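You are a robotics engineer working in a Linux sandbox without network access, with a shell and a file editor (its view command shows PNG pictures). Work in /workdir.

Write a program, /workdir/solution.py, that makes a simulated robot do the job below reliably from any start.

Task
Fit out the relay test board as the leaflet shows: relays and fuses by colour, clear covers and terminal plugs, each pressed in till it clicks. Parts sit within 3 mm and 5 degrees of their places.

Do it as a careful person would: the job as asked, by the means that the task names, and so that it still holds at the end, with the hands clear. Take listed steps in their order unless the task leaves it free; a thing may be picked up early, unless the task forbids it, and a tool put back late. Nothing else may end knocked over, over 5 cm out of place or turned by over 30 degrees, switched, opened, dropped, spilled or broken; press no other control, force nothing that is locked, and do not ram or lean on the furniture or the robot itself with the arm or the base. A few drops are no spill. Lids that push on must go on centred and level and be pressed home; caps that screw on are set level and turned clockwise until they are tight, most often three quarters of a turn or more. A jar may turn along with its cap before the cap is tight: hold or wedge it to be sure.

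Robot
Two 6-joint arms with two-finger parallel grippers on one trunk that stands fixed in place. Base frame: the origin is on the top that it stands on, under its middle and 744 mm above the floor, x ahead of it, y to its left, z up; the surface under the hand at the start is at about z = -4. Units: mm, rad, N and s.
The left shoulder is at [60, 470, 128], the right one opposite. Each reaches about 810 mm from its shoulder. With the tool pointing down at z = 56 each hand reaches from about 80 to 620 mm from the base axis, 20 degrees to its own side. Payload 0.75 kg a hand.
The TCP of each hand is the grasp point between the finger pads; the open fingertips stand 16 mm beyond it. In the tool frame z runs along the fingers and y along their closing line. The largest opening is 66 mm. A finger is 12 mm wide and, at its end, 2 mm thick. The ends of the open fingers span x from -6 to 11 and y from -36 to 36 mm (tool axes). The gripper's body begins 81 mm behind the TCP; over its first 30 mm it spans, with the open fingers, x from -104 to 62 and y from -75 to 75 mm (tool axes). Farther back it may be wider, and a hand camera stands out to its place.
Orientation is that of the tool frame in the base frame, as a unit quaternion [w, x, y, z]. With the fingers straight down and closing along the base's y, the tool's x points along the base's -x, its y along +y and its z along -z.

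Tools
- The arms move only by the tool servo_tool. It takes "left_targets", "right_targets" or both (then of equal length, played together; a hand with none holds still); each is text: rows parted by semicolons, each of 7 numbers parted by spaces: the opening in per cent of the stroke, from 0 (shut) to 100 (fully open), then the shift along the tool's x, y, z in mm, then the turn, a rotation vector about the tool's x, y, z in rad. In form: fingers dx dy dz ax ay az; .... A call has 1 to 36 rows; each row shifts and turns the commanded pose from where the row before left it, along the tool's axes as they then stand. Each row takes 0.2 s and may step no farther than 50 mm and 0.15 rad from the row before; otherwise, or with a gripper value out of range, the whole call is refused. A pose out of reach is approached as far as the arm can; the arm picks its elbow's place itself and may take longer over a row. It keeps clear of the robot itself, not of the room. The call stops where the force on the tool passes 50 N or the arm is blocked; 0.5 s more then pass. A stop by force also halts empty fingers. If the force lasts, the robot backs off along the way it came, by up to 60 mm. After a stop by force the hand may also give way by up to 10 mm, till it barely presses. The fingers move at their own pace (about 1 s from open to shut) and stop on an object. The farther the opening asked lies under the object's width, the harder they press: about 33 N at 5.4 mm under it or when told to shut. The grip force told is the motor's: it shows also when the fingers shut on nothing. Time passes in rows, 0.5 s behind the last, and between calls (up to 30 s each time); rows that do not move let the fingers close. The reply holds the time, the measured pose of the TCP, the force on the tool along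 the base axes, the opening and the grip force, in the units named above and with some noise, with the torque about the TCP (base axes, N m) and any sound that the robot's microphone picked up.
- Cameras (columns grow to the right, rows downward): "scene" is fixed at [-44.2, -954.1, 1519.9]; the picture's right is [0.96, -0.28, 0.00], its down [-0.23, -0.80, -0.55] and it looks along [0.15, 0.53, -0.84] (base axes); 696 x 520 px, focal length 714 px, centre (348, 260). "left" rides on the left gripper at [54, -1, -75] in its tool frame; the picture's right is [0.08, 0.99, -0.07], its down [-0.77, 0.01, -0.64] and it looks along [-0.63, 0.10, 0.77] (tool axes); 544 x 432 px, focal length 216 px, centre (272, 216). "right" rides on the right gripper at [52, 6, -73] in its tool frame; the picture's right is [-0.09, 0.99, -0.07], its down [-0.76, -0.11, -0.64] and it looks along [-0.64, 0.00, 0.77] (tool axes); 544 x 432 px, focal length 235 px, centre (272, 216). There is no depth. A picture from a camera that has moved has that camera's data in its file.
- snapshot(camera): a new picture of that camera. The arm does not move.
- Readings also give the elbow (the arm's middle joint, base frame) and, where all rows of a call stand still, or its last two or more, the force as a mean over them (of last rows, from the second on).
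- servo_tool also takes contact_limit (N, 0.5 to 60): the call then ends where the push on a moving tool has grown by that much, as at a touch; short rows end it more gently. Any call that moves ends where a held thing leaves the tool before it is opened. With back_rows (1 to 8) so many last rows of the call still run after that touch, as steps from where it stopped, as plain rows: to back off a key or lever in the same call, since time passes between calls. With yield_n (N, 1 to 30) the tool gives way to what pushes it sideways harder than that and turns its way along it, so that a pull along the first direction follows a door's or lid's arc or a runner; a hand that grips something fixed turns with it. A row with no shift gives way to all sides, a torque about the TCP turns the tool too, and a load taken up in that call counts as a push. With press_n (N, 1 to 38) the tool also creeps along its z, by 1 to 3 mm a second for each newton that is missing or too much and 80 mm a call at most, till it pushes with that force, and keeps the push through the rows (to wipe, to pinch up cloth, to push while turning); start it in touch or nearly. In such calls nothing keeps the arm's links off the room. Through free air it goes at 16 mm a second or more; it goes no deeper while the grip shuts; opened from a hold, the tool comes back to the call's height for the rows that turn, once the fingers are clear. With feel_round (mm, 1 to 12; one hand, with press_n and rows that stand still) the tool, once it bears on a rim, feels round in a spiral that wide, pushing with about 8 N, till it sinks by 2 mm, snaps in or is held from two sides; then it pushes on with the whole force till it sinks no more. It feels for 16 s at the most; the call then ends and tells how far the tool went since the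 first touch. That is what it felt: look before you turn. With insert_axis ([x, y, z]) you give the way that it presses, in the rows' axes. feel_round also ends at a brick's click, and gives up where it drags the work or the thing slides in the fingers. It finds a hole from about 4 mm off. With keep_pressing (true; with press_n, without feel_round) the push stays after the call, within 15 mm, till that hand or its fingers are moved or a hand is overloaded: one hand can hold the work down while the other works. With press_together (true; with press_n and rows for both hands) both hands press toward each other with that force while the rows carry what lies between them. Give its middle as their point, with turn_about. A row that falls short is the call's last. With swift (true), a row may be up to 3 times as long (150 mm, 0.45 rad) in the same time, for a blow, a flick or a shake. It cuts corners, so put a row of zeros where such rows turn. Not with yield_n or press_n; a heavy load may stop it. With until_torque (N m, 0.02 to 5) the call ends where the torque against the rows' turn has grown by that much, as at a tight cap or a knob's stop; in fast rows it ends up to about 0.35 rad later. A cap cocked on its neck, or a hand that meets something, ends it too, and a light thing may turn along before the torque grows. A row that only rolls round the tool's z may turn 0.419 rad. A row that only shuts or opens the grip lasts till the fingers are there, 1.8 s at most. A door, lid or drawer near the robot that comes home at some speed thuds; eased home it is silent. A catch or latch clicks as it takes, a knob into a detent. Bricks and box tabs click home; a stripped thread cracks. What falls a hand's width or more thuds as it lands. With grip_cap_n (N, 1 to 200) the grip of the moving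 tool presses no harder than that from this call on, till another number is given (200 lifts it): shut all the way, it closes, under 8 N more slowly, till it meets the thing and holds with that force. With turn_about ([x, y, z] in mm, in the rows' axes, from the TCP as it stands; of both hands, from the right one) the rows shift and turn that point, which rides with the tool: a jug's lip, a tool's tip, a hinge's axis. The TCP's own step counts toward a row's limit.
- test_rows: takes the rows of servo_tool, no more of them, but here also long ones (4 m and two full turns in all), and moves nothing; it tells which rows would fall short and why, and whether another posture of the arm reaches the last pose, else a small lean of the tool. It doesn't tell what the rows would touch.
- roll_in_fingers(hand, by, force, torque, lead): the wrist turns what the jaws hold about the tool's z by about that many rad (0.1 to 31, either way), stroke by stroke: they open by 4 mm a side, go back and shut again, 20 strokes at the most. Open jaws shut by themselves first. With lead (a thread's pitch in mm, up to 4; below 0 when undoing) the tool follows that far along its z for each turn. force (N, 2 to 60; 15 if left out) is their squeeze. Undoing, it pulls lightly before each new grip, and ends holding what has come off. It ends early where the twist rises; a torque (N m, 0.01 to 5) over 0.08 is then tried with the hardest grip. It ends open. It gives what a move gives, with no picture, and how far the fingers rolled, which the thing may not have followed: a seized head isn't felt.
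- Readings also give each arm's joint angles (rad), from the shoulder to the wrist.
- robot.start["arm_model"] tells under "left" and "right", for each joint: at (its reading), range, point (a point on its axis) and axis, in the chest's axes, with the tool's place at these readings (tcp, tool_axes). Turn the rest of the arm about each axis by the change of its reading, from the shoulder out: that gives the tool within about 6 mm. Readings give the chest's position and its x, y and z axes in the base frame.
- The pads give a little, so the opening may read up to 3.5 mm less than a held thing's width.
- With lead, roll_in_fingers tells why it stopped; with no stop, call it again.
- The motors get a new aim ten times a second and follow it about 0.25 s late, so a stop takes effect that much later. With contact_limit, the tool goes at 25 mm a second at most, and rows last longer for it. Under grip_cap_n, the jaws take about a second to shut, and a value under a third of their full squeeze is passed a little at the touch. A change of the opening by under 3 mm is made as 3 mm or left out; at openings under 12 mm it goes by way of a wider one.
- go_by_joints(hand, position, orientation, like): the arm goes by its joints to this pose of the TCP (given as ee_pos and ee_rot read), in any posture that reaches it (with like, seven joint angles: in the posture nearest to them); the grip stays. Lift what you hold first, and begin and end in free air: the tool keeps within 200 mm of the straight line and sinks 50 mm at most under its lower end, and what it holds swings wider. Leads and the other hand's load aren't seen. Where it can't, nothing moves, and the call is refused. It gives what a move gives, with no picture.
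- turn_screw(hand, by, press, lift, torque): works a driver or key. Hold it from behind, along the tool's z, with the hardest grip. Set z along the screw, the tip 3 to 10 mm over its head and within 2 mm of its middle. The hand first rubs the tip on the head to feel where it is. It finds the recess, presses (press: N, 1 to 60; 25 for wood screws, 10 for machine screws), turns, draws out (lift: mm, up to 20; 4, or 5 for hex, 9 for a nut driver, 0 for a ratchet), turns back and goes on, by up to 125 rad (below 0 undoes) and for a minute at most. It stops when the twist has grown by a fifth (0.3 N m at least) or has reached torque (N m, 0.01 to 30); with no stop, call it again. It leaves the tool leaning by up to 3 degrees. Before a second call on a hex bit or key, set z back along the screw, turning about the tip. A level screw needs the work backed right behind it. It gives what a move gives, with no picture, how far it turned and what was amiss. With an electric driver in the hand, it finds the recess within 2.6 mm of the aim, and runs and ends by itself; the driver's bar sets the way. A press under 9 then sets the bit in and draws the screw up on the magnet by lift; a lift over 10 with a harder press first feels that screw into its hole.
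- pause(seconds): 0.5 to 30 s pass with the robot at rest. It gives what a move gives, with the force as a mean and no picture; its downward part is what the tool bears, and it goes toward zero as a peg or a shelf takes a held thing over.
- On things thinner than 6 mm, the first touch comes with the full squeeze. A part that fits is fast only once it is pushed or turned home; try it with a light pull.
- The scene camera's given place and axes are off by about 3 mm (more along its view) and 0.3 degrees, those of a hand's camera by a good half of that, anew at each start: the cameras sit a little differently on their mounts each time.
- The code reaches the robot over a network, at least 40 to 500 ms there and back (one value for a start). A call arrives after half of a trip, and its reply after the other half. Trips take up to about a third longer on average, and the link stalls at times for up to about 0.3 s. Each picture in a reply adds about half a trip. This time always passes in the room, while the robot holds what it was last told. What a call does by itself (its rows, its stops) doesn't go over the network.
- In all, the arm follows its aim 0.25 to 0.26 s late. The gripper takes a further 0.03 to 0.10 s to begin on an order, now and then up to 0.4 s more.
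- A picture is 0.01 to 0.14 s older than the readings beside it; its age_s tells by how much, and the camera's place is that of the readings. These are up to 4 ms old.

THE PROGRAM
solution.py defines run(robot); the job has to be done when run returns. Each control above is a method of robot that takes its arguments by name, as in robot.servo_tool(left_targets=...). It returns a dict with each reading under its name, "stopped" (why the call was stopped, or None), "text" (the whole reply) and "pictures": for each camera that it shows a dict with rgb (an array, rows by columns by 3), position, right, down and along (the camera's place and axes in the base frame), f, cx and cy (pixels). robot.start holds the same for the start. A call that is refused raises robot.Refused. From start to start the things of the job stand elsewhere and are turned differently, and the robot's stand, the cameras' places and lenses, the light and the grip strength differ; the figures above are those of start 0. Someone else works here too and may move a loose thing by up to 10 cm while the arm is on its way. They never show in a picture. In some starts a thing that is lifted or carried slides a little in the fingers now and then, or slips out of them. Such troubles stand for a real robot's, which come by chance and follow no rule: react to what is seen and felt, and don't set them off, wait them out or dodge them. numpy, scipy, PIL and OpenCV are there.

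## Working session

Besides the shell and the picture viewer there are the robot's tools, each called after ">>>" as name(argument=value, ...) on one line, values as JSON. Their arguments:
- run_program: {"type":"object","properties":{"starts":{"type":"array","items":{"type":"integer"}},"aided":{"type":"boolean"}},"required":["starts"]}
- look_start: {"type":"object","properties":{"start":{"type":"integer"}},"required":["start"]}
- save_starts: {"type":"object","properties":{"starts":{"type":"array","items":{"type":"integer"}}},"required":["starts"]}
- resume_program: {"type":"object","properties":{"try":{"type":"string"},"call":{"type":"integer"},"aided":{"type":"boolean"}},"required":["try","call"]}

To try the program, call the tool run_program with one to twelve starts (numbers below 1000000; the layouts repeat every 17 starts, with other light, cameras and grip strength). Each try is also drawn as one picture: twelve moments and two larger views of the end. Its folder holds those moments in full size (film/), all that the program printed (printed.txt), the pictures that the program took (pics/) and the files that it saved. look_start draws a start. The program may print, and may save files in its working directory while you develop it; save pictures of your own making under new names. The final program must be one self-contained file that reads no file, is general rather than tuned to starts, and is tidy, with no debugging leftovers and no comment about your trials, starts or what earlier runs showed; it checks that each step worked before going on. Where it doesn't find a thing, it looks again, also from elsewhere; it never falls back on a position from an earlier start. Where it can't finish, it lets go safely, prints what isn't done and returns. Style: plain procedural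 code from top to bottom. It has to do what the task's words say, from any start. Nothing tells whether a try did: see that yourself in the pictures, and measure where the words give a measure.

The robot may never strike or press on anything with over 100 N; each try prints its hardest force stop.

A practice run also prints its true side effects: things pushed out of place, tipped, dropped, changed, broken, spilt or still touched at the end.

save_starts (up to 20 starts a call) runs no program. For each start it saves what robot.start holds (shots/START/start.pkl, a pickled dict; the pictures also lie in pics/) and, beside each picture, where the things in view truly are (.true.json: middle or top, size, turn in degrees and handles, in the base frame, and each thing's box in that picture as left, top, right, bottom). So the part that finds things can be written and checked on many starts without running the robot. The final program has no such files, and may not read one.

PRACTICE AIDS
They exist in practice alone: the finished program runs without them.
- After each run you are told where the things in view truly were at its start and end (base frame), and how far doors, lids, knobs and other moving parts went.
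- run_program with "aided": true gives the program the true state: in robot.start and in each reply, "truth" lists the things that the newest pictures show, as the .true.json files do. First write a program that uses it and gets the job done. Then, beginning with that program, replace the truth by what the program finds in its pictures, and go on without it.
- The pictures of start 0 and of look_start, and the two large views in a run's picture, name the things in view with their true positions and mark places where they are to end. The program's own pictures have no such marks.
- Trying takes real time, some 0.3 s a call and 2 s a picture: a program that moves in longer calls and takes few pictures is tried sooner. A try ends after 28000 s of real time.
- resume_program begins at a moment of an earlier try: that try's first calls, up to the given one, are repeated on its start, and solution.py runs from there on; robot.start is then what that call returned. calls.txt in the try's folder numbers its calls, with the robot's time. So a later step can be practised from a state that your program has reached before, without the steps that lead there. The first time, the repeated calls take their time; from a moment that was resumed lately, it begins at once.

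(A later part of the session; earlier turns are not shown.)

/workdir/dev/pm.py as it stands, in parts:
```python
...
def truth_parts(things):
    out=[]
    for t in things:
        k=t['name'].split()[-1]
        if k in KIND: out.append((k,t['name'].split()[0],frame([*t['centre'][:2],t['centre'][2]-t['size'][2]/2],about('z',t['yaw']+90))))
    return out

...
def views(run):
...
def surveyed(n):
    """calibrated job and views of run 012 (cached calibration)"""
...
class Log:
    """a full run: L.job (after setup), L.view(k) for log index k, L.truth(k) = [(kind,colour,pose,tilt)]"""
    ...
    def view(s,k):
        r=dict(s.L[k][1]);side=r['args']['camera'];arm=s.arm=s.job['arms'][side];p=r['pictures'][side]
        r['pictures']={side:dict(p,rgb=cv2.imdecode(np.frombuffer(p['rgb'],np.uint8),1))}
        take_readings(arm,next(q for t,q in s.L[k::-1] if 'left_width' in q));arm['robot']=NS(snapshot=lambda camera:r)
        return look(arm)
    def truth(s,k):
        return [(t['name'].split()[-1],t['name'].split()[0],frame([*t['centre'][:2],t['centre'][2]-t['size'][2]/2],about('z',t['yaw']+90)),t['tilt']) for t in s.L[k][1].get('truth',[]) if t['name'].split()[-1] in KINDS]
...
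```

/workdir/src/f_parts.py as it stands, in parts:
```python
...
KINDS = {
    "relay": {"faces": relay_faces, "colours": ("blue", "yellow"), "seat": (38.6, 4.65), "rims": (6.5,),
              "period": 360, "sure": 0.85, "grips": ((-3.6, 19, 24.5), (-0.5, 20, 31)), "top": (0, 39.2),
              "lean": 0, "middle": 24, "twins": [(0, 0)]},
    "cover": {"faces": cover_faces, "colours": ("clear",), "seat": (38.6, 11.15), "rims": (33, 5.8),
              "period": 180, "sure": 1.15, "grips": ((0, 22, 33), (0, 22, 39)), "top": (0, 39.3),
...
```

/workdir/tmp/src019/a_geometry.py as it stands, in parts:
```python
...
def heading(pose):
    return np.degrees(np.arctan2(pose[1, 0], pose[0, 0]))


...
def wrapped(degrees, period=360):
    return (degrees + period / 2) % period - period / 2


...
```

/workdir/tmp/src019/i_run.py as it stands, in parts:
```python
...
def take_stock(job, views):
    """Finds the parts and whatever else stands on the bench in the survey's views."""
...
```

```bash
cd /workdir && cat src/g_plan.py src/i_run.py
```

```text
# ---------------------------------------------------------------- keeping clear of things

CELL = 2.0
CORNER = np.array([-77.5, -647.5])
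SWAY = np.vstack([circle(0, 0, radius, 8) for radius in (0, 1.5, 3.5, 6)])
HEADROOM = 62


def survey_clutter(job, views):
    """Maps how tall things may stand: space is free wherever some view sees the bare bench through it."""
    levels = job["floor"] + np.arange(0, 240, 10)
    free, seen = np.zeros((len(levels), *CELLS.shape[:2]), bool), np.zeros(CELLS.shape[:2], bool)
    for view in views:
        paint_maps(view)
        bare = np.uint8(~grown(view["hidden"] | ~bare_bench(view), 1))
        seen |= from_above(view, np.uint8(~view["hidden"]), job["floor"]) > 0
        free |= np.array([from_above(view, bare, z) > 0 for z in levels])
    heights = np.float32(10 * np.cumprod(~free, 0).sum(0) * seen)
    job["bare"] = ~grown(~free[0] | on_board(job, CELLS), 8)
    for part in job["parts"]:
        for other in neighbours_of(job, part):
            cv2.line(heights, *project(PLAN, [middle_of(part), middle_of(other)]).astype(int), 0, 23)
    own_foot = (CELLS[..., 0] < 185) & (np.abs(CELLS[..., 1]) > 340)
    heights[grown(on_board(job, CELLS), 3) | own_foot] = 0
    heights = cv2.dilate(cv2.erode(heights, np.ones((3, 3))), cv2.getStructuringElement(cv2.MORPH_ELLIPSE, (9, 9)))
    job["clutter"] = job["floor"] - 7 + 1.05 * cv2.resize(heights[::-1], None, fx=5 / CELL, fy=5 / CELL)


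def clear_ground(job, part):
    """Takes the clutter off the map where a close look has shown a part instead."""
    column, row = ((middle_of(part)[:2] - CORNER) / CELL).astype(int).clip(0, np.array(job["clutter"].shape[::-1]) - 1)
    if job["clutter"][row, column] > job["floor"] + 5:
        cv2.circle(job["clutter"], (column, row), int(55 / CELL), job["floor"] - 7, -1)


def relief(job, without=None):
    """The height of everything on the bench but one part."""
    things = fixtures(job) + [(part["shape"], part["pose"]) for part in job["parts"] if part is not without]
    tops = []
    for shape, pose in things:
        corners = carry(pose, shape["corners"])
        upward = np.flatnonzero(shape["normals"] @ pose[2, :3] > 0.2)
        tops += [corners[shape["first"][face]:][:shape["counts"][face]] for face in upward]
    heights = np.full_like(job["clutter"], -99)
    for top in sorted(tops, key=lambda top: top[:, 2].max()):
        outline = np.round(((top[:, :2] - CORNER) / CELL - 0.5) * 8).astype(np.int32)
        cv2.fillConvexPoly(heights, outline, float(top[:, 2].max()), shift=3)
    return np.maximum(heights, job["clutter"])


def outline_of(faces, spacing):
    """Points along all edges of a shape."""
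    lines = [np.linspace(a, b, int(np.linalg.norm(a - b) / spacing) + 2)
             for face, _ in faces for a, b in zip(face, np.roll(face, 1, 0))]
    return np.unique(np.vstack(lines).round(1), axis=0)


@lru_cache
def hand_outline(width):
    """The fingers, the rail, the camera, the bracket opposite it and the wrist."""
    body = [(-28, 28, 76, -108, -80), (30, 68, 15, -98, -66), (-106, -30, 24, -150, -106), (-38, 38, 38, -230, -108)]
    faces = knuckle_faces(width) + [face for measures in body for face in box(*measures, "finger")]
    return np.vstack([outline_of(blade_faces(width), 5), outline_of(faces, 14)])


def risk(heights, arm, joints, width, load=np.zeros((0, 3))):
    """How close the arm, its hand and what it holds come to things: 0 when clear, over 40 when they touch."""
    tool, _, places = forward(arm, joints + arm["error"][:6])
    links = np.vstack([np.linspace(places[1], places[2], 14), np.linspace(places[2], places[4], 14)])
    links = (links[:, None] + [(0, 0, -35), (22, 22, -30), (22, -22, -30), (-22, 22, -30), (-22, -22, -30)]).reshape(-1, 3)
    points = np.vstack([carry(true_pose(arm, joints, arm["error"]), np.vstack([hand_outline(round(width)), load])), links])
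    points = points[points[:, 2] < 260]
    cells = ((points[:, :2] + SWAY[:, None] - CORNER) / CELL).astype(int).clip(0, np.array(heights.shape[::-1]) - 1)
    depth = np.clip((heights[cells[..., 1], cells[..., 0]] - points[:, 2]) / 4, 0, 1)
    return depth.max(1, initial=0).reshape(4, 8).max(1) @ (30, 10, 4, 1) + 0.5 * depth.sum(1).mean()


def make_room(job, arm):
    """Parks the other arm, if it is out over the bench."""
    for other in job["arms"].values():
        if other is not arm and not other.get("parked", True):
            park(job, other)


def route(heights, arm, target, load):
    """The joint readings on the way to a posture, raised by as much as it takes to stay clear."""
    ways = []
    for lift in (0, 0.06, 0.13, 0.25, 0.4, 0.6):
        stops = [joints - (0, lift * (forward(arm, joints)[0][2, 3] < 250), 0, 0, 0, 0) for joints in (arm["joints"], target)]
        stops = [arm["joints"], *stops, target] if lift else stops
        path = [joints for a, b in zip(stops, stops[1:]) for joints in swing(arm, a, b)]
        danger = sum(risk(heights, arm, joints, max(arm["width"], arm["opening"]), load) for joints in path[2:-2])
        ways.append((danger + 20 * lift, path))
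        if danger < 1:
            break
    debug("travel", arm["side"], [round(way[0]) for way in ways])
    return min(ways, key=lambda way: way[0])[1]


def travel(job, arm, goal, load=np.zeros((0, 3))):
    """Swings the arm to a pose; false if it doesn't get there, or loses its load."""
    target = posture(arm, goal, 0.02)
    if target is None:
        return False
    make_room(job, arm)
    arm["parked"] = False
    for _ in range(2):
        through = send(arm, led(arm, route(relief(job) + 8, arm, target, load)), free=True)
        if len(load) and not holding(arm):
            return False
        if through:
            return True
    return np.linalg.norm(gap(arm["pose"], goal)[:3]) < 12


def tool_at(place, yaw=0, pitch=0):
    return frame(place) @ about("z", yaw) @ about("y", pitch) @ DOWN


def park(job, arm):
    travel(job, arm, tool_at((200, 380 * arm["sign"], 275)))
    arm["parked"] = True


def viewpoints(job, arm, target, distance, yaws, pitch):
    """Clear poses from which the hand's camera sees a point beside the fingers, the best first."""
    heights, poses = relief(job) + 10, []
    across = np.cross(unit((target - arm["points"][0]) * (1, 1, 0)), (0, 0, 1))
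    for farther, lean, (rank, yaw) in product((0, 40, 90, 150), (0, 12, -12, 24, 36), enumerate(yaws)):
        sight = carry(arm["eye"], (distance + farther) * unit(np.array([0, -0.42, 1])))
        pose = frame(target, rotation(across * np.radians(lean))) @ tool_at((0, 0, 0), yaw, pitch) @ frame(-sight)
        cost = farther / 10 + abs(lean) / 8 + 0.5 * max(rank - 1, 0)
        joints = posture(arm, pose) if sum(other < cost for other, _ in poses) < 12 else None
        if joints is not None:
            poses.append((cost + risk(heights, arm, joints, STROKE) + 0.1 * abs(joints[5] - arm["joints"][5]), pose))
    return [pose for _, pose in sorted(poses, key=lambda choice: choice[0])]


def look_at(job, arm, target, distance, yaws, pitch=-10):
    arm["opening"] = STROKE
    make_room(job, arm)
    for pose in viewpoints(job, arm, target, distance, yaws, pitch):
        if clears_body(arm, pose):
            travel(job, arm, pose)
            break
    return look(arm)


# ---------------------------------------------------------------- choosing a grasp

PITCHES = (0, 12, -12, 22, -22, 32, -32, 45, -45, 90, -90, 135, -135, 180)


def hold_of(part, grasp):
    """The tool's pose in the part's frame, and the width that the fingers must clear."""
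    yaw, pitch = grasp
    x, z, width = np.array(KINDS[part["kind"]]["grips"][yaw // 90 % 2]) * part["shape"]["size"]
    return tool_at((x, 0, z), yaw, pitch) @ frame(-TIP), width


def grasps_at(job, part, pose):
    """For each arm and grasp that can hold the part at this pose: its cost and the opening to use.

    Leaning and stretching cost, and so does a low camera, or one that can't see how a fuse stands over its holder.
    """
    heights, choices = relief(job, part), {}
    for arm, grasp in product(job["arms"].values(), product((0, 90, 180, 270), PITCHES)):
        hold, width = hold_of(part, grasp)
        lean = tilt(pose @ hold @ DOWN)
        joints = posture(arm, pose @ hold) if lean < 56 else None
        if joints is not None and posture(arm, up(HEADROOM) @ pose @ hold, 0.04) is not None:
            cost = (lean / 20) ** 2 + (0, 3, 1, 3)[grasp[0] // 90] + 100 * max(0.8 - joints[2], 0) ** 2
            cost += 12 * min((pose @ hold)[2, 0], 0) ** 2
            if part["kind"] == "fuse" and tilt(pose) < 20 and on_board(job, pose[:3, 3]):
                cost += 45 * (lean > 27) + 70 * (width < 12) + ((pose @ hold)[0, 0] > 0)
            choices[arm["side"], grasp] = min((cost + extra + risk(heights, arm, joints, width + spare), width + spare)
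                                              for spare, extra in ((13, 0), (9, 1), (6, 4)))
    return choices


def cheapest(here, there):
    """The cost of the best grasp that works at both places, and that grasp."""
    return min(((here[key][0] + there[key][0], key) for key in here if key in there), default=(np.inf, None))


def resting_places(job, part):
    """Poses in which the part could be put down, to be taken afresh."""
    free = [*job["vacated"], *(CELLS[::6, ::6][job["bare"][::6, ::6]] + (0, 0, job["floor"] - 4))]
    others = [middle_of(other) for other in job["parts"] if other is not part]
    spots = []
    for spot in sorted(free, key=lambda spot: np.linalg.norm(spot - (middle_of(part) + job["board"][:3, 3]) / 2)):
        if len(spots) < 4 and 90 < spot[0] < 440 and all(np.linalg.norm((spot - other)[:2]) > 50 for other in others):
            if all(np.linalg.norm(spot - other) > 100 for other in spots):
                spots.append(spot)
    rests = [rest for rest in rests_of(part["shape"]) if tilt(rest) < tilt(part["pose"]) - 45
             or rest[2, :3] @ part["pose"][2, :3] > 0.7]
    return [frame(spot) @ about("z", yaw) @ rest for rest in rests for spot in spots for yaw in range(0, 360, 45)]


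def stopovers(job, part, seat):
    """Where a part may wait for a better grasp. A fuse doesn't stand by itself, but it does in a free holder."""
    if part["kind"] != "fuse":
        return resting_places(job, part)
    holders = [job["board"] @ other["place"] @ about("z", yaw) for other in job["seats"] for yaw in (0, 180)
               if other["kind"] == "fuse" and other is not seat and not other["done"]]
    return holders + [rest for rest in resting_places(job, part) if tilt(rest) > 45]


def usable(job, part, key, pose):
    """Whether the robot agrees that this arm can hold the part there with this grasp."""
    make_room(job, job["arms"][key[0]])
    return clears_body(job["arms"][key[0]], pose @ hold_of(part, key[1])[0])


def cheapest_usable(job, part, here, there, goal):
    """Like cheapest, but strikes out the grasps that the robot can't take up."""
    while True:
        cost, key = cheapest(here, there)
        if key is not None and not usable(job, part, key, part["pose"]):
            del here[key]
        elif key is not None and not usable(job, part, key, goal):
            del there[key]
        else:
            return cost, key


def plan_move(job, part, seat):
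    """Where to take a part next: straight to its seat, or else to a place from which that works better."""
    here = grasps_at(job, part, part["pose"])
    places = [seat["place"] @ about("z", yaw) for yaw in range(0, 360, KINDS[part["kind"]]["period"])]
    ends = sorted(((grasps_at(job, part, job["board"] @ place), place) for place in places), key=lambda end: cheapest(here, end[0])[0])
    best = (np.inf, None)
    for there, place in ends:
        if cheapest(here, there)[0] < best[0]:
            best = min(best, (*cheapest_usable(job, part, here, there, job["board"] @ place), there, place, None), key=lambda move: move[0])
    for rest in stopovers(job, part, seat):
        if best[0] < 45 and not (best[4] is not None and on_board(job, rest[:3, 3])):
            break
        between = grasps_at(job, part, rest)
        onward = 20 + min(150 + tilt(rest), *(cheapest(between, there)[0] for there, _ in ends))
        if cheapest(here, between)[0] + onward < best[0]:
            cost, key = cheapest_usable(job, part, here, between, rest)
            place = inverse(job["board"]) @ rest if on_board(job, rest[:3, 3]) else None
            best = min(best, (cost + onward, key, between, place, rest), key=lambda move: move[0])
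    if best[1] is None:
        return None
    cost, key, there, place, rest = best
    debug("plan", cost, key, here[key], there[key], "seat" if rest is None else rest[:3, 3])
    return {"arm": job["arms"][key[0]], "grasp": key[1], "take": here[key][1], "leave": there[key][1],
            "place": place, "rest": rest}


def spare_place(job, part, move, origin):
    """Where to put the held part down: as planned, else on the handiest free spot, else where it came from."""
    if move["place"] is None:
        return move["rest"]
    arm, heights, hold = move["arm"], relief(job), inverse(part["held"])
    choices = [(35, origin)]
    for number, rest in enumerate(resting_places(job, part)):
        joints = posture(arm, rest @ hold)
        if joints is not None and posture(arm, up(HEADROOM) @ rest @ hold) is not None:
            choices.append((risk(heights, arm, joints, move["take"]) + number // 8 + abs(joints[5] - arm["joints"][5]), rest))
    return next((rest for _, rest in sorted(choices, key=lambda choice: choice[0]) if clears_body(arm, rest @ hold)), origin)


# ---------------------------------------------------------------- the job

SURVEY = ((180, 290, 0, 15), (410, 340, 0, 15), (400, 200, -90, -15), (230, 110, -70, -10),
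          (270, 130, 75, -10), (300, 280, 0, 15))
STEPS = (("relay", "blue"), ("relay", "yellow"), ("cover", "clear"), ("fuse", "blue"), ("fuse", "red"), ("plug", "green"))


def survey(job):
    """Looks over the bench from high up with both hands; gives the views, or None if no board shows."""
    views = []
    for arm in job["arms"].values():
        mount_camera(arm)
    for arm in sorted(job["arms"].values(), key=lambda arm: -abs(arm["pose"][1, 3])):
        park(job, arm)
    for arm in job["arms"].values():
        for x, y, yaw, pitch in SURVEY:
            travel(job, arm, tool_at((x, y * arm["sign"], 255), yaw * arm["sign"], pitch))
            views.append((arm, look(arm)))
    for arm, view in views[2:4] + views[8:10] + views:
        if len(arm["sightings"]) < 2 and "searched" not in view:
            view["searched"] = True
            view = located(arm, view)
            found = spot_board(view, mesh(board_faces(), job["size"]))
            debug("spot", found["quality"], found["support"])
            if found["quality"] > 0.4 and found["support"] > 60:
                note_sighting(job, arm, view, found)
    return views if "board" in job else None


def take_stock(job, views):
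    """Finds the parts and whatever else stands on the bench in the survey's views."""
    job["floor"] = job["board"][2, 3] - 14.5 * job["size"]
    job["shapes"] = {(kind, colour): mesh(facts["faces"](colour), job["size"])
                     for kind, facts in KINDS.items() for colour in facts["colours"]}
    job["plate"], job["parts"] = mesh(board_faces(), job["size"]), []
    views = [(arm, located(arm, view)) for arm, view in views]
    note_parts(job, [part for arm, view in views for part in spot_parts(job, view, np.array([270, 300 * arm["sign"]]), 300)])
    lined_up = [part for part in job["parts"] if [other["kind"] for other in neighbours_of(job, part)].count(part["kind"]) > 1]
    likely = sorted(lined_up, key=lambda part: -part["score"] - 0.05 * part["seen"])
    job["parts"] = [part for kind in KINDS for part in [part for part in likely if part["kind"] == kind][:len(CHANNELS)]]
    covers = [part for part in job["parts"] if part["kind"] == "cover"]
    for rank, part in enumerate(sorted(covers, key=lambda part: -abs(part["pose"][1, 3])), 1):
        part["rank"] = rank
    survey_clutter(job, [view for _, view in views])
    debug("stock", len(job["parts"]), [(p["kind"], p["seen"], round(p["score"], 2)) for p in job["parts"]])


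def study_board(job):
    """Views the board closely from several sides, to calibrate both arms and read the seats' colour labels."""
    labels = [(kind, y) for kind in ("relay", "fuse") for y in CHANNELS]
    warmth = np.zeros(len(labels))
    for arm in list(job["arms"].values())[::-1]:
        for distance, yaw, pitch in ((215, 0, -25), (170, 0, 5), (160, -75, 0), (160, 75, 10)):
            target = carry(job["board"], (0, 20 * arm["sign"], 0))
            view = look_at(job, arm, target, distance, [heading(job["board"]) + yaw * arm["sign"]], pitch)
            plate = mesh(board_faces(), job["size"])
            found = search(view, plate, [job["board"]], 20, spread(8, 3))
            if found["quality"] < 0.42:
                found = spot_board(view, plate)
            debug("study", found["quality"], found["support"])
            if found["quality"] > 0.4:
                marks = mesh([face for kind, y in labels for face in label_faces(kind, y, "white")], job["size"])
                shown = draw(view, [(marks, found["pose"]), (plate, found["pose"])] + view["fingers"], 1)[0]
                warmth += [tone(view["rgb"][shown == number])[:, 2].sum() for number in range(len(labels))]
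                note_sighting(job, arm, view, found)
    debug("labels", warmth)
    return {label: KINDS[label[0]]["colours"][int(warm > 0)] for label, warm in zip(labels, warmth)}


def lay_out_seats(job, labels):
    marks = [face for (kind, y), colour in labels.items() for face in label_faces(kind, y, colour)]
    job["plate"] = mesh(board_faces() + marks, job["size"])
    for (kind, facts), (number, y) in product(KINDS.items(), enumerate(CHANNELS, 1)):
        colour = labels.get((kind, y), facts["colours"][0])
        job["seats"].append({"name": "%s %s %d" % (colour, kind, number), "kind": kind, "colour": colour, "done": False,
                             "channel": number, "shape": job["shapes"][kind, colour],
                             "place": frame(np.insert(facts["seat"], 1, y) * job["size"])})


def main(robot):
    job = {"arms": {side: arm_of(robot, side) for side in ("left", "right")}, "size": 1.0, "row": 0.5, "unsecured": 0,
           "parts": [], "seats": [], "vacated": [], "clutter": np.zeros((650, 375), np.float32)}
    views = survey(job)
    if views is None:
        print("Nothing is done: the board was not found.")
        return
    take_stock(job, views)
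    labels = study_board(job)
    take_stock(job, views)
    lay_out_seats(job, labels)
    SAVE(job)
    for step in STEPS * 2:
        bare = [seat["channel"] for seat in job["seats"] if seat["kind"] == "relay" and not seat["done"]]
        seats = [seat for seat in job["seats"] if (seat["kind"], seat["colour"]) == step
                 and not (seat["kind"] == "cover" and seat["channel"] in bare)]
        side = sum(part["pose"][1, 3] for part in job["parts"] if part["kind"] == step[0])
        fill(job, sorted(seats, key=lambda seat: seat["place"][1, 3] * side))
    for arm in job["arms"].values():
        park(job, arm)
    missing = [seat["name"] for seat in job["seats"] if not seat["done"]]
    print("Not fitted: " + ", ".join(missing) if missing else "All parts are fitted.")
```

```bash
cd /workdir && cat src/h_work.py
```

```text
# ---------------------------------------------------------------- taking a part

def nearer_arm(job, point):
    return job["arms"]["left" if point[1] > 0 else "right"]


def inspect(job, part):
    """Looks closely at a part, from its front; gives the part as it lies now, if it is still there."""
    point, period = middle_of(part), KINDS[part["kind"]]["period"]
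    sides = [(0, period, 35, -35, 180), (120, -120, 80, -80)][:1 + part["astray"]]
    facing = heading(part["pose"]) if tilt(part["pose"]) < 45 else 0
    views = [look_at(job, nearer_arm(job, point), point, 175, facing + np.array(yaws), -16) for yaws in sides]
    forget(job, part)
    fresh = identify(job, views, point, part["kind"], part["colour"], part["astray"], expected=True)
    debug("inspect", part["astray"], fresh and (fresh["colour"], fresh["quality"], fresh["score"], heading(fresh["pose"]), tilt(fresh["pose"])), TRUTH(part["pose"]))
    if fresh:
        fresh.update(tried=part["tried"], rank=part["rank"], inspected=True)
        job["parts"].append(fresh)
        clear_ground(job, fresh)
    note_parts(job, spot_parts(job, views[0], point, 110))
    return fresh


def parts_for(job, seat):
    return [part for part in job["parts"] if part["kind"] == seat["kind"]
            and (part["colour"] == seat["colour"] or part["kind"] == "relay" and "inspected" not in part)]


def look_for(job, kind, places):
    """Looks at one place after another till a part of this kind is found that wasn't known."""
    for number, place in enumerate(places):
        point = np.r_[place[:2], job["floor"] + 20]
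        view = look_at(job, nearer_arm(job, point), point, 230, ((0, 40, -40), (90, -90))[number % 2])
        sighted = spot_parts(job, view, point, 170, [kind], astray=True)
        debug("look_for", point, [(middle_of(part).round(), part["quality"], part["score"], tilt(part["pose"])) for part in sighted])
        for part in sorted(sighted, key=score_of, reverse=True)[:2]:
            if all(apart(part, other) > 20 for other in job["parts"]) and inspect(job, part):
                return


def holding(arm):
    return arm["opening"] == 0 and arm["width"] > 3


def see_near(view, part, inspected):
    """Finds the part from just above it, starting from the pose in which it was inspected."""
    view = window(view, middle_of(part), 55)
    lean = 3 if part["astray"] or part.get("seated") else 0.8
    firmness = spread((4, 4, 2.5), (lean, lean, 8))
    rough = max((track(view, part["shape"], swivelled(part, about("z", yaw)), 15, firmness) for yaw in (0, -15, 15)), key=quality_of)
    prior = nudged(inspected, gap(inspected, rough["pose"]) * (1, 1, 0, 0, 0, 1))
    return dict(fit(view, part["shape"], prior, firmness, start=rough["pose"], reaches=(3, 2)), score=rough["score"])


def note_grip(arm, part, hold):
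    """Notes how the part sits in the fingers, which have centred and squared it."""
    held = inverse(arm["pose"]) @ part["pose"] @ centre_of(part)
    squared = gap(held, inverse(hold) @ centre_of(part)) * (0, 1, 0, 1, 0, part["kind"] != "relay")
    part["held"] = part["gripped"] = nudged(held, squared) @ inverse(centre_of(part))
    part["clarity"], part["bias"] = 0.45, np.zeros(3)


def credence(arm, before, after):
    """How believable a slide from one pose to another is: things mostly slide straight up or down in the fingers."""
    tip = carry(arm["pose"], TIP)
    step = np.r_[carry(after @ inverse(before), tip) - tip, gap(before, after)[3:]]
    return np.exp(-0.04 * step @ spread((3, 3, 8), 10) @ step)


def see_held(view, arm, part, others=(), hints=()):
    """Measures how the part sits in the fingers: much as it was gripped, unless it has clearly slid."""
    view, shape = window(view, carry(arm["pose"], TIP), 55), part["shape"]
    firm, loose = [spread((shift, 0.5, shift), (1, pitch, 4 if part["kind"] == "relay" else 1.5), arm["pose"])
                   for shift, pitch in ((1.1, 1), (6, 10))]
    gripped, before = arm["pose"] @ part["gripped"], arm["pose"] @ part["held"]
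    found = max((fit(view, shape, gripped, firm, others, pose, (4, 2)) for pose in (gripped, before)), key=quality_of)
    guesses = [before]
    if found["quality"] < 0.88 * part["clarity"]:
        guesses = [arm["pose"] @ frame(TIP + (x, 0, z)) @ about("y", pitch) @ frame(-TIP) @ part["held"]
                   for x, z, pitch in product((0, -4, 4), (0, -4, 4, -8, 8), (0, -12, 12))]
    fits = [fit(view, shape, pose, loose, others, reaches=(7, 3, 2)) for pose in [*guesses, *hints]]
    slid = max((dict(one, score=one["quality"] * credence(arm, gripped, one["pose"])) for one in fits), key=score_of)
    if slid["score"] > 1.2 * found["quality"]:
        debug("SLID", found["quality"], slid["quality"], gap(part["gripped"], inverse(arm["pose"]) @ slid["pose"]) * (1, 1, 1, 57, 57, 57))
        found, part["gripped"] = slid, inverse(arm["pose"]) @ slid["pose"]
    part["pose"], part["clarity"] = found["pose"], max(found["quality"], 0.95 * part["clarity"])
    part["held"] = inverse(arm["pose"]) @ part["pose"]


def take(job, part, move):
    """Grips the part and lifts it; false if it isn't in the fingers afterwards."""
    arm, (hold, width) = move["arm"], hold_of(part, move["grasp"])
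    above = up(carry(part["pose"], part["shape"]["corners"])[:, 2].max() - carry(part["pose"] @ hold, TIP)[2] + 9)
    arm["opening"] = min(width + 22, STROKE)
    if not travel(job, arm, up(HEADROOM) @ part["pose"] @ hold):
        return False
    arm["opening"], inspected = move["take"], part["pose"]
    for _ in range(3):
        glide(arm, above @ part["pose"] @ hold, 8)
        found = see_near(look(arm), part, inspected)
        debug("near", found["quality"], found["score"], gap(part["pose"], found["pose"]) * (1, 1, 1, 57, 57, 57),
              gap(above @ found["pose"] @ hold, arm["pose"])[:3], TRUTH(found["pose"]))
        if found["quality"] < 0.17 or found["score"] < 0.5:
            return False
        part["pose"] = found["pose"]
        if np.linalg.norm(gap(arm["pose"], above @ part["pose"] @ hold) * (1, 1, 0.3, 10, 10, 20)) < 3.5:
            break
    for attempt in range(4):
        glide(arm, part["pose"] @ hold, 6, free=False)
        miss = gap(part["pose"] @ hold, arm["pose"])[:3]
        debug("down", miss, arm["force"])
        if miss[2] > (6 if attempt == 3 else 10):
            return False
        if np.linalg.norm(miss * (1, 1, 0.7)) < 1.8:
            break
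    grip(arm, 0)
    debug("grip", arm["width"], width)
    if not -6 < arm["width"] - width < 2.5:
        grip(arm, max(move["take"], arm["width"] + 6))
        return False
    forget(job, part)
    note_grip(arm, part, hold)
    glide(arm, up(HEADROOM) @ arm["pose"], 8)
    if holding(arm):
        see_held(look(arm), arm, part)
        debug("held", part["clarity"], gap(inverse(hold), part["held"]) * (1, 1, 1, 57, 57, 57), TRUTH(part["pose"]))
    return holding(arm)


def let_go(arm, opening):
    relax(arm)
    grip(arm, max(opening, arm["width"] + 6))
    glide(arm, up(HEADROOM) @ arm["pose"], 8)


def load_of(part):
    corners = part["shape"]["corners"][::3]
    return carry(part["held"], np.vstack([corners, corners * (1, 1, 0)]))


def put_down(job, arm, part, rest, opening):
    """Stands or lays the part on a free spot; false if it was lost on the way."""
    goal = rest @ inverse(part["held"])
    if travel(job, arm, up(HEADROOM) @ goal, load_of(part)) and glide(arm, up(8) @ goal):
        glide(arm, up(-3) @ goal, 3, free=False)
    if not holding(arm):
        return False
    job["parts"].append(dict(part, pose=arm["pose"] @ part["held"], astray=True, seated=False))
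    let_go(arm, opening)
    return True


# ---------------------------------------------------------------- fitting a part

def see_board(job, view, part):
    """Where the board shows in a view taken close to it."""
    others = fixtures(job)[1:] + [(part["shape"], part["pose"])] * (part["kind"] != "cover")
    found = fit(view, job["plate"], job["board"], spread(2, 0.7), others)
    debug("   board", found["quality"], found["support"], gap(job["board"], found["pose"]) * (1, 1, 1, 57, 57, 57))
    return found["pose"] if found["quality"] > 0.3 else job["board"]


def gauge(job, arm, part, place, hints=()):
    """Looks at the held part over its seat; gives the seat's pose and the part's offset from it."""
    view = look(arm)
    board = see_board(job, view, dict(part, pose=arm["pose"] @ part["held"]))
    see_held(view, arm, part, [(job["plate"], board)], hints)
    seat = frame(part["bias"]) @ board @ place
    offset = gap(np.eye(4), inverse(seat) @ part["pose"])
    debug("gauge", offset * (1, 1, 1, 57, 57, 57), "q", part["clarity"], "held", gap(part["gripped"], part["held"]) * (1, 1, 1, 57, 57, 57),
          "F", arm["force"][2], TRUTH(part["pose"]))
    return seat, offset


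def note_touch(arm, part, seat, height):
    """A part that is stuck on a rim, yet seems this much above it, shows how far the camera misjudges its distance.

    Gives the seat's pose as it appears with that bias.
    """
    sight, before = unit(gap(arm["pose"] @ arm["eye"], part["pose"])[:3]), part["bias"]
    if abs(height) < 3.5 and part["kind"] in ("fuse", "plug"):
        part["bias"] = sight * np.clip((before[2] + 0.8 * height) / sight[2], -4, 4)
        debug("BIAS", part["bias"])
    return frame(part["bias"] - before) @ seat


def lower_in(job, arm, part, place):
    """Guides the part's foot past each rim of its seat; gives the seat's pose, or None if it didn't go in."""
    seat, offset = gauge(job, arm, part, place)
    rims = np.array(KINDS[part["kind"]]["rims"]) * job["size"]
    for rim in rims:
        drift, astray, patience = np.zeros(3), True, 1 if rim < 7.5 else 6
        for attempt in range(12):
            aside, lean = np.linalg.norm(offset[:2] * (1, 0.7)), np.linalg.norm(offset[3:])
            if arm["clicked"] or offset[2] < rim - (3 if attempt < 2 else 2.2) and lean < 0.1:
                break
            if rim == rims[-1] and attempt >= patience and offset[2] < rim + 0.5 - 0.7 * aside and aside < 1.6 and lean < 0.07:
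                break
            if attempt % 4 == 3 and not astray:
                seat = note_touch(arm, part, seat, offset[2] - rim)
            astray = aside > 3 or lean > 0.07 or attempt % 4 == 3
            glide(arm, seat @ frame(-drift) @ up(rim + 3 if astray else max(rim - 5, 2)) @ inverse(part["held"]), 4, astray)
            if not astray and offset[2] < rim + 1.5 and attempt and holding(arm):
                wiggle(arm, 1 + 0.15 * attempt)
            if not holding(arm):
                return None
            seat, offset = gauge(job, arm, part, place)
            drift[:2] = np.clip(drift[:2] + 0.3 * offset[:2], -1.5, 1.5)
        else:
            return None
    return seat


def press_in(job, arm, part, place):
    """Presses the held part into its seat; gives the seat's pose once it has clicked or stands well inside."""
    rim = KINDS[part["kind"]]["rims"][-1] * job["size"]
    for attempt in range(3):
        seat = lower_in(job, arm, part, place) if holding(arm) else None
        if seat is None:
            return None
        if attempt:
            wiggle(arm, 1 + attempt)
        bear_down(arm, up(seat[2, 3] - part["pose"][2, 3]) @ arm["pose"], 27)
        if arm["clicked"] or not holding(arm):
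            return seat
        seat, offset = gauge(job, arm, part, place, [seat @ up(2)])
        centred = np.linalg.norm(offset[:2]) < max(3, 0.6 * (rim - offset[2]))
        if -3 < offset[2] < rim - 2.2 + attempt and centred and np.linalg.norm(offset[3:]) < 0.12:
            return seat
        note_touch(arm, part, seat, offset[2] - rim)
        glide(arm, up(max(rim + 3 - offset[2], 0)) @ arm["pose"], 4)
    return None


def push_home(arm, part, seat):
    """Presses on the top of a part with the shut fingertips, for more force than the grip passes on."""
    x, z = np.array(KINDS[part["kind"]]["top"]) * part["shape"]["size"]
    edge = TIP - (np.clip(50 * arm["pose"][2, 0], -4.9, 4.9), 0, 0)
    home = frame(carry(seat, (x, 0, z)), arm["pose"]) @ frame(-edge)
    grip(arm, 0)
    for _ in range(3):
        glide(arm, up(11) @ home, 8)
        if np.linalg.norm(gap(home, arm["pose"])[:2]) < 1.3:
            break
    glide(arm, up(2) @ home, 3, free=False)
    bear_down(arm, home, 43)
    glide(arm, up(40) @ home, 8)


def insert(job, part, move):
    """Sets the part into its seat, presses it and lets go; false if it doesn't get that far."""
    arm, above = move["arm"], up(KINDS[part["kind"]]["rims"][0] * job["size"] + 6) @ job["board"] @ move["place"]
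    arm["clicked"] = False
    if not travel(job, arm, up(HEADROOM) @ job["board"] @ move["place"] @ hold_of(part, move["grasp"])[0], load_of(part)):
        return False
    glide(arm, above @ inverse(part["held"]), 8)
    seat = press_in(job, arm, part, move["place"])
    if seat is None:
        return False
    part["pose"] = frame(-part["bias"]) @ seat
    let_go(arm, move["leave"])
    if not arm["clicked"] and move["rest"] is None:
        push_home(arm, part, part["pose"])
    return True


def check_seat(job, arm, seat):
    """Looks whether a part stands squarely in the seat; gives its pose if so."""
    grip(arm, STROKE)
    view = look(arm)
    board = see_board(job, view, dict(seat, pose=job["board"] @ seat["place"]))
    found = fit(view, seat["shape"], board @ seat["place"], spread((0.7, 0.7, 2), 4), fixtures(job, up(-0.5) @ board), reaches=(5, 3))
    offset = gap(board @ seat["place"], found["pose"])
    debug("check", found["quality"], offset * (1, 1, 1, 57, 57, 57), TRUTH(found["pose"]))
    return board @ seat["place"] if found["quality"] > 0.26 and np.linalg.norm(offset[3:]) < 0.1 else None


def press_again(job, seat):
    """Presses once more on a fitted part; its seat is to be filled anew if it is gone."""
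    seat["done"], part = False, dict(seat, pose=job["board"] @ seat["place"])
    grasps = grasps_at(job, part, part["pose"])
    key = cheapest_usable(job, part, grasps, grasps, part["pose"])[1]
    if key and travel(job, job["arms"][key[0]], up(HEADROOM) @ part["pose"] @ hold_of(part, key[1])[0]):
        arm = job["arms"][key[0]]
        arm["clicked"], pose = False, check_seat(job, arm, seat)
        if pose is None:
            return
        push_home(arm, part, pose)
    seat["done"] = True


def secure(job, place):
    """If more parts are fitted than have clicked and not popped since, presses on those near this place."""
    fitted = [seat for seat in job["seats"] if seat["done"]]
    covered = [seat["channel"] for seat in fitted if seat["kind"] == "cover"]
    exposed = [seat for seat in fitted if seat["kind"] != "relay" or seat["channel"] not in covered]
    for seat in sorted(exposed, key=lambda seat: np.linalg.norm(gap(seat["place"], place)[:2]))[:4]:
        if unclicked(job) > job["unsecured"]:
            press_again(job, seat)
    job["unsecured"] = max(unclicked(job), 0)


def unclicked(job):
    return sum(seat["done"] for seat in job["seats"]) - sum(sum(arm["sounds"]) for arm in job["arms"].values())


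def misfit(job, part, seat):
    """How unlikely a part is to click in a seat. Covers go in the order of their row, from one end or the other."""
    wanted = seat["channel"] if job["row"] > 0 else 5 - seat["channel"]
    return 10 * part["tried"].count(seat["name"]) + (abs(part["rank"] - wanted) if part["rank"] else 0.5)


def pair_up(job, empty):
    """The part and the seat to try next. A part that didn't click in one seat is tried in the others."""
    parts, seat = parts_for(job, empty[0]), empty[0]
    for part in parts:
        if part.get("seated") or 0 < len(part["tried"]) < 4:
            return part, min(empty, key=lambda seat: misfit(job, part, seat))
    if seat["kind"] == "cover":
        return min(parts, key=lambda part: misfit(job, part, seat)), seat
    there = grasps_at(job, parts[0], job["board"] @ seat["place"])
    return min(parts, key=lambda part: min(cheapest(grasps_at(job, part, part["pose"]), there)[0], 99)
               + 200 * (part["colour"] != seat["colour"]) + 50 * len(part["tried"])
               - 100 * on_board(job, middle_of(part))), seat


def fit_part(job, part, seat):
    """Takes the part to its seat, or to a place on the way there, and notes what has become of it."""
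    move = plan_move(job, part, seat)
    if move is None:
        part["tried"] = part["tried"] + [seat["name"]]
        return
    arm, origin = move["arm"], part["pose"]
    if take(job, part, move):
        if part["kind"] in ("relay", "cover") and not part["astray"] and not part.get("seated"):
            job["vacated"].append(origin[:3, 3])
        pops = arm["sounds"].count(-1)
        if move["place"] is not None and insert(job, part, move):
            stands, final = check_seat(job, arm, dict(seat, place=move["place"])) is not None, move["rest"] is None
            seat["done"] = final and arm["clicked"] and (stands or arm["sounds"].count(-1) == pops)
            order = (part["rank"] == seat["channel"]) - (part["rank"] == 5 - seat["channel"])
            job["row"] += order * (2 if seat["done"] else -1)
            if stands and not seat["done"]:
                job["parts"].append(dict(part, seated=True, tried=part["tried"] + [seat["name"]] * final))
            if stands or seat["done"]:
                return
        elif holding(arm):
            glide(arm, up(45 * (move["place"] is not None)) @ arm["pose"], 8)
            if put_down(job, arm, part, spare_place(job, part, move, origin), move["take"]):
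                return
    where = arm["pose"][:3, 3]
    debug("LOST", where)
    glide(arm, up(45) @ arm["pose"], 8)
    forget(job, part)
    look_for(job, part["kind"], [where, where])


def fill(job, seats):
    """Fills the seats of one step of the leaflet, going on from what the cameras show whenever something fails."""
    for _ in range(5 * len(seats) + 3):
        empty = [seat for seat in seats if not seat["done"]]
        if empty and not parts_for(job, seats[0]):
            look_for(job, seats[0]["kind"], [np.array((x, y)) for y in (0, 200, -200, 390, -390) for x in (200, 400, 90)])
        if not empty or not parts_for(job, seats[0]):
            return
        known, seat = pair_up(job, empty)
        debug("=== fill", seat["name"], known["tried"])
        part = known if known.get("seated") else inspect(job, known)
        if part is None and len(parts_for(job, seat)) < len(empty):
            look_for(job, known["kind"], [middle_of(known)] * 2)
        elif part and part["colour"] == seat["colour"]:
            fit_part(job, part, seat)
            secure(job, seat["place"])
```

```bash
cd /workdir && cat tmp/b.py && cat dev/pm.py | sed -n 1,200p | grep -n "class Log" -A45 && cat dev/rec.py dev/build.py && ls runs | tail -30
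```

```text
# survey test on run 012
exec(open('/workdir/dev/pm.py').read())
debug=lambda *a:0
for n in RUNS[int(sys.argv[1])::2]:
    job,W,T=surveyed(n);job.update(parts=[],seats=[],vacated=[]);t=time.time()
    take_stock(job,[(job['arms'][s],dict(v,width=66)) for s in('left','right') for v in W[s][:6]])
    P=truth_parts(T);used=set();msg=[]
    for kind,col,pose in P:
        near=[i for i,p in enumerate(job['parts']) if np.linalg.norm((p['pose']-pose)[:2,3])<22 and p['kind']==kind]
        if not near: msg.append('MISS %s %s'%(col,kind));continue
        p=job['parts'][near[0]];used.add(near[0]);e=wrapped(heading(p['pose'])-heading(pose),KINDS[kind]['period'])
        if abs(e)>12: msg.append('yaw %s %d'%(kind,e))
        if kind in('relay','fuse') and p['colour']!=col: msg.append('col %s %s'%(col,kind))
    msg+=['FALSE %s %s %d %.2f'%(p['kind'],p['pose'][:2,3].round(),p['seen'],p['score']) for i,p in enumerate(job['parts']) if i not in used]
    print(n,'%.0fs'%(time.time()-t),msg,flush=True)
128:class Log:
129-    """a full run: L.job (after setup), L.view(k) for log index k, L.truth(k) = [(kind,colour,pose,tilt)]"""
130-    def __init__(s,run):
131-        s.L=pickle.load(open('/workdir/runs/%s/log.pkl'%run,'rb'));s.job=pickle.load(open('/workdir/runs/%s/job.pkl'%run,'rb'))
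132-        s.snaps=[k for k,(t,r) in enumerate(s.L) if t=='snap'];j=s.job
133-        j['shapes']={(k,c):mesh(f['faces'](c),j['size']) for k,f in KINDS.items() for c in f['colours']}
134-        for seat in j['seats']: seat['shape']=j['shapes'][seat['kind'],seat['colour']]
135-        for side,a in j['arms'].items(): a['tints']['blur']=blur_of(s.L[0][1]['pictures'][side]['rgb'])
136-        s.lines=[l.rstrip() for l in open('/workdir/runs/%s/debug.txt'%run)]
137-    def at(s,word): return [int(l.split()[0]) for l in s.lines if l.split()[1]==word]
138-    def view(s,k):
139-        r=dict(s.L[k][1]);side=r['args']['camera'];arm=s.arm=s.job['arms'][side];p=r['pictures'][side]
140-        r['pictures']={side:dict(p,rgb=cv2.imdecode(np.frombuffer(p['rgb'],np.uint8),1))}
141-        take_readings(arm,next(q for t,q in s.L[k::-1] if 'left_width' in q));arm['robot']=NS(snapshot=lambda camera:r)
142-        return look(arm)
143-    def truth(s,k):
144-        return [(t['name'].split()[-1],t['name'].split()[0],frame([*t['centre'][:2],t['centre'][2]-t['size'][2]/2],about('z',t['yaw']+90)),t['tilt']) for t in s.L[k][1].get('truth',[]) if t['name'].split()[-1] in KINDS]
145-def crop(v,point,r=32,px=200):
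146-    c=project(v,np.array(point));h=r*v['f']/carry(inverse(v['pose']),point)[2];s=px/2/h
147-    im=cv2.warpAffine(v['rgb'],np.array([[s,0,px/2-s*c[0]],[0,s,px/2-s*c[1]]]),(px,px),flags=cv2.INTER_CUBIC)
148-    return np.clip(np.clip(im[::-1,::-1,::-1],0,1.2)**0.8*215,0,255).astype(np.uint8)
import pickle, time
np.set_printoptions(suppress=True,linewidth=250,precision=2,legacy='1.25')
LIMIT=4500;LOG=[];THINGS=[];T0=time.time()
class Rec:
    def __init__(s,robot): s.r=robot; s.start=robot.start; s.Refused=robot.Refused; LOG.append(('start',robot.start))
    def __getattr__(s,name):
        def call(**kw):
            if time.time()-T0>LIMIT: raise SystemExit('dev time limit')
            r=getattr(s.r,name)(**kw); c=dict(r); c['args']=kw
            if c.get('pictures'): c['pictures']={k:dict(p,rgb=cv2.imencode('.jpg',p['rgb'],[cv2.IMWRITE_JPEG_QUALITY,97,cv2.IMWRITE_JPEG_SAMPLING_FACTOR,cv2.IMWRITE_JPEG_SAMPLING_FACTOR_444])[1].tobytes()) for k,p in c['pictures'].items()}
            if c.get('truth') and name=='snapshot': THINGS[:]=c['truth']
            LOG.append(('snap' if name=='snapshot' else name,c))
            if name!='snapshot':
                n=[l for l in r['text'].split('\n') if re.search('heard|reach|stop|left the|slip|short|block',l) and not l.startswith(('truth','stops so far'))]
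                if n or r['stopped']: debug('  !',r['stopped'],n)
            return r
        return call
def run(robot):
    try: main(Rec(robot))
    except SystemExit as e: print(e)
    finally: debug('end',time.time()-T0,time.process_time());pickle.dump(LOG,open('log.pkl','wb'))
def debug(*a):
    with open('debug.txt','a') as f: print(len(LOG)-1,*[np.round(x,1) if isinstance(x,np.ndarray) else round(float(x),2) if isinstance(x,(float,np.floating)) else x for x in a],file=f)
def TRUTH(pose):
    T=[t for t in THINGS if 'tray' not in t['name']]
    if not T: return ''
    p=carry(pose,(0,0,17));T.sort(key=lambda t:np.linalg.norm(t['centre']-p));t=T[0]
    return 'T:%s %s y%d t%d'%(t['name'].split()[-1][:3],' '.join('%d'%v for v in t['centre']),wrapped(t['yaw']+90),t['tilt'])
def SAVE(job):
    j=dict(job,arms={s:{k:v for k,v in a.items() if k!='robot'} for s,a in job['arms'].items()});pickle.dump(j,open('job.pkl','wb'))
import sys,glob
F=sorted(glob.glob('/workdir/src/*.py'))
open('/workdir/solution.py','w').write(''.join(open(f).read() for f in F+['/workdir/dev/rec.py']+sys.argv[1:]))
018_start27
018_start3
018_start31
018_start32
018_start7
019_start19
019_start20
019_start22
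019_start25
019_start26
019_start27
019_start28
019_start29
019_start30
019_start32
019_start33
019_start41
020_start19
020_start20
020_start23
020_start28
020_start29
020_start32
020_start33
020_start35
020_start36
020_start37
020_start41
020_start49
021_start19
```

```bash
cd /workdir && export OMP_NUM_THREADS=1 && (timeout 550 python tmp/b.py 0 > tmp/b0.txt 2>&1 & timeout 550 python tmp/b.py 1 > tmp/b1.txt 2>&1; wait); cat tmp/b0.txt tmp/b1.txt
```

```text
0 64s ['yaw plug 179', 'yaw plug 177']
3 85s []
7 87s []
11 61s ['col yellow relay', 'yaw plug -176']
13 93s []
15 54s []
2 70s []
5 48s []
8 79s ['yaw plug 92']
12 77s []
14 51s []
16 86s ['MISS blue relay']
```

```bash
cd /workdir && sed -n 1,127p dev/pm.py | grep -n "def \|^RUNS" && cat > tmp/b2.py <<'EOF'
exec(open('/workdir/dev/pm.py').read())
debug=lambda *a:0
n=16
job,W,T=surveyed(n);job.update(parts=[],seats=[],vacated=[]);t=time.time()
old=note_parts
def note_parts(job,s):
    for p in s:
        if p['kind']=='relay': print(p['colour'],p['pose'][:3,3].round(),round(p['score'],2),round(heading(p['pose'])))
    old(job,s)
    print([(p['kind'],p['pose'][:2,3].round().tolist(),round(p['score'],2),p['seen']) for p in job['parts']])
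take_stock(job,[(job['arms'][s],dict(v,width=66)) for s in('left','right') for v in W[s][:6]])
print([(k,c,p[:3,3].round()) for k,c,p in truth_parts(T) if k=='relay'],time.time()-t)
EOF
OMP_NUM_THREADS=1 python tmp/b2.py
```

```text
6:def overlay(view,fits,scale=3,crop=None,rot=True,pad=12):
20:def sheet(ims,cols,out='/workdir/tmp/a.png',labels=None):
27:def refine_dims(builder,par,free,items,damp=1.0):
48:def load(run):
57:def pr(par): print({k:round(float(v),2) for k,v in par.items()})
59:def truth_parts(things):
66:def debug(*a): print(*[np.round(x,2) if isinstance(x,(float,np.ndarray)) else x for x in a])
67:def shot(n):
72:def replay(run):
92:def views(run):
105:def surveyed(n):
124:RUNS=[0,2,3,5,7,8,11,12,13,14,15,16]
125:def furnish(job):
127:def TRUTH(pose): return ''
yellow [172. 217.   1.] 1.16 117
blue [169. 161.   2.] 1.05 -120
yellow [158. 286.   1.] 1.01 122
yellow [173. 219.   2.] 0.98 117
blue [169. 163.  -0.] 1.15 -119
yellow [174. 217.   1.] 1.23 117
[('cover', [235.0, 298.0], 1.76, 2), ('cover', [275.0, 188.0], 1.7, 4), ('cover', [248.0, 244.0], 1.67, 3), ('cover', [229.0, 356.0], 1.49, 2), ('cover', [407.0, -601.0], 1.38, 1), ('plug', [239.0, -184.0], 1.28, 4), ('plug', [249.0, -237.0], 1.26, 4), ('fuse', [354.0, -341.0], 1.23, 4), ('relay', [174.0, 217.0], 1.23, 3), ('plug', [269.0, -340.0], 1.2, 4), ('plug', [260.0, -290.0], 1.2, 3), ('fuse', [332.0, -167.0], 1.18, 4), ('relay', [169.0, 163.0], 1.15, 2), ('fuse', [352.0, -273.0], 1.11, 3), ('fuse', [342.0, -221.0], 1.09, 3), ('relay', [158.0, 286.0], 1.01, 1), ('fuse', [567.0, 261.0], 0.86, 1), ('fuse', [538.0, 210.0], 0.82, 1)]
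[('relay', 'blue', array([167., 163.,   0.])), ('relay', 'yellow', array([170., 220.,   0.])), ('relay', 'yellow', array([154., 286.,   0.])), ('relay', 'blue', array([152., 342.,   0.]))] 89.74534797668457
```

```bash
cd /workdir && cat > tmp/b3.py <<'EOF'
# stock test on full runs: python tmp/b3.py RUN...
exec(open('/workdir/dev/pm.py').read())
debug=lambda *a:0
for run in sys.argv[1:]:
    L=Log(run);job=L.job;views=[];P={}
    for k in L.snaps[:12]:
        v=L.view(k);views.append((L.arm,v))
        for kind,col,pose,tl in L.truth(k): P[kind,tuple(pose[:2,3].round(-1))]=(kind,col,pose)
    job['seats']=[];t=time.time()
    take_stock(job,views)
    used=set();msg=[]
    for kind,col,pose in P.values():
        near=[i for i,p in enumerate(job['parts']) if np.linalg.norm((p['pose']-pose)[:2,3])<24 and p['kind']==kind]
        if not near: msg.append('MISS %s %s %s'%(col,kind,pose[:2,3].round()));continue
        p=job['parts'][near[0]];used.add(near[0]);e=wrapped(heading(p['pose'])-heading(pose),KINDS[kind]['period'])
        if abs(e)>12: msg.append('yaw %s %d'%(kind,e))
        if kind in('relay','fuse') and p['colour']!=col: msg.append('col %s %s'%(col,kind))
    msg+=['FALSE %s %s %d %.2f'%(p['kind'],p['pose'][:2,3].round(),p['seen'],p['score']) for i,p in enumerate(job['parts']) if i not in used]
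    print(run,len(P),'%.0fs'%(time.time()-t),msg,flush=True)
EOF
export OMP_NUM_THREADS=1; (timeout 560 python tmp/b3.py 020_start35 020_start19 020_start20 020_start23 020_start28 020_start29 > tmp/b0.txt 2>&1 & timeout 560 python tmp/b3.py 020_start32 020_start33 020_start36 020_start37 020_start41 020_start49 > tmp/b1.txt 2>&1; wait); cat tmp/b0.txt tmp/b1.txt
```

```text
020_start35 16 63s ['yaw plug -178']
020_start19 16 68s ['MISS terminal plug [ 140. -263.]']
020_start20 16 91s []
020_start23 16 65s ['yaw plug -177', 'yaw plug -179', 'yaw plug -179']
020_start28 16 67s []
020_start29 16 67s []
020_start32 16 49s ['yaw plug -179']
020_start33 16 94s ['MISS relay cover [245. 249.]', 'MISS red fuse [ 343. -218.]', 'MISS red fuse [ 353. -270.]', 'yaw plug -179', 'FALSE cover [ 372. -606.] 2 1.38', 'FALSE fuse [561. 268.] 1 1.12', 'FALSE fuse [513. 270.] 1 0.94']
020_start36 16 59s []
020_start37 16 66s []
020_start41 16 84s []
020_start49 16 67s []
```

```bash
cd /workdir && tail -40 solution.py | cut -c1-220; cat runs/021_start19/debug.txt | cut -c1-200 | head -60; cat dev/ed.py
```

```text
class Rec:
    def __init__(s,robot): s.r=robot; s.start=robot.start; s.Refused=robot.Refused; LOG.append(('start',robot.start))
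    def __getattr__(s,name):
        def call(**kw):
            if time.time()-T0>LIMIT: raise SystemExit('dev time limit')
            r=getattr(s.r,name)(**kw); c=dict(r); c['args']=kw
            if c.get('pictures'): c['pictures']={k:dict(p,rgb=cv2.imencode('.jpg',p['rgb'],[cv2.IMWRITE_JPEG_QUALITY,97,cv2.IMWRITE_JPEG_SAMPLING_FACTOR,cv2.IMWRITE_JPEG_SAMPLING_FACTOR_444])[1].tobytes()) for k,p in c['
            if c.get('truth') and name=='snapshot': THINGS[:]=c['truth']
            LOG.append(('snap' if name=='snapshot' else name,c))
            if name!='snapshot':
                n=[l for l in r['text'].split('\n') if re.search('heard|reach|stop|left the|slip|short|block',l) and not l.startswith(('truth','stops so far'))]
                if n or r['stopped']: debug('  !',r['stopped'],n)
            return r
        return call
def run(robot):
    try: main(Rec(robot))
    except SystemExit as e: print(e)
    finally: debug('end',time.time()-T0,time.process_time());pickle.dump(LOG,open('log.pkl','wb'))
def debug(*a):
    with open('debug.txt','a') as f: print(len(LOG)-1,*[np.round(x,1) if isinstance(x,np.ndarray) else round(float(x),2) if isinstance(x,(float,np.floating)) else x for x in a],file=f)
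def TRUTH(pose):
    T=[t for t in THINGS if 'tray' not in t['name']]
    if not T: return ''
    p=carry(pose,(0,0,17));T.sort(key=lambda t:np.linalg.norm(t['centre']-p));t=T[0]
    return 'T:%s %s y%d t%d'%(t['name'].split()[-1][:3],' '.join('%d'%v for v in t['centre']),wrapped(t['yaw']+90),t['tilt'])
def SAVE(job):
    j=dict(job,arms={s:{k:v for k,v in a.items() if k!='robot'} for s,a in job['arms'].items()});pickle.dump(j,open('job.pkl','wb'))

import zlib,base64
def restore(robot):
    job=pickle.loads(zlib.decompress(base64.b64decode("eJzsnQdYFDvb91EBRcECKoqgIBYsiL0CGUGliQJ2BKULiKAUaYqICiIoFrD33nvDNmuv2LuiiAIWBDuoqB+wd9Zj8D5Z3nOe95zvvZ65Lv2x/539TybJJLPJvZloxZQXNSsolGwTkw0SFV0DxwQll/7l5+kVLP0ryMfDM
    for a in job['arms'].values():
        a['robot']=robot;take_readings(a,r);a['aim']=a['joints'];a['doubt']=1.0
    return job
def main(robot):
    job=restore(robot);arm=job['arms']['left'];arm['opening']=0;p=arm['pose']@frame(TIP)
    def show(tag): look(arm);print(tag,arm['pose'][:3,3],arm['force'],arm['width'],TRUTH(frame(p[:3,3]-(0,0,17))))
    show('start')
    for o in (18,22,26,35): grip(arm,o);show(o)
    for _ in range(4): glide(arm,up(7)@arm['pose'],8);show('up')
18 end 252.76 1.05
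def sub(f,a,b):
    s=open('/workdir/src/'+f).read();assert a in s,(f,a);open('/workdir/src/'+f,'w').write(s.replace(a,b))
def cut(f,a,b,new):
    s=open('/workdir/src/'+f).read();i=s.index(a);j=s.index(b,i) if b else len(s);open('/workdir/src/'+f,'w').write(s[:i]+new+s[j:])
```

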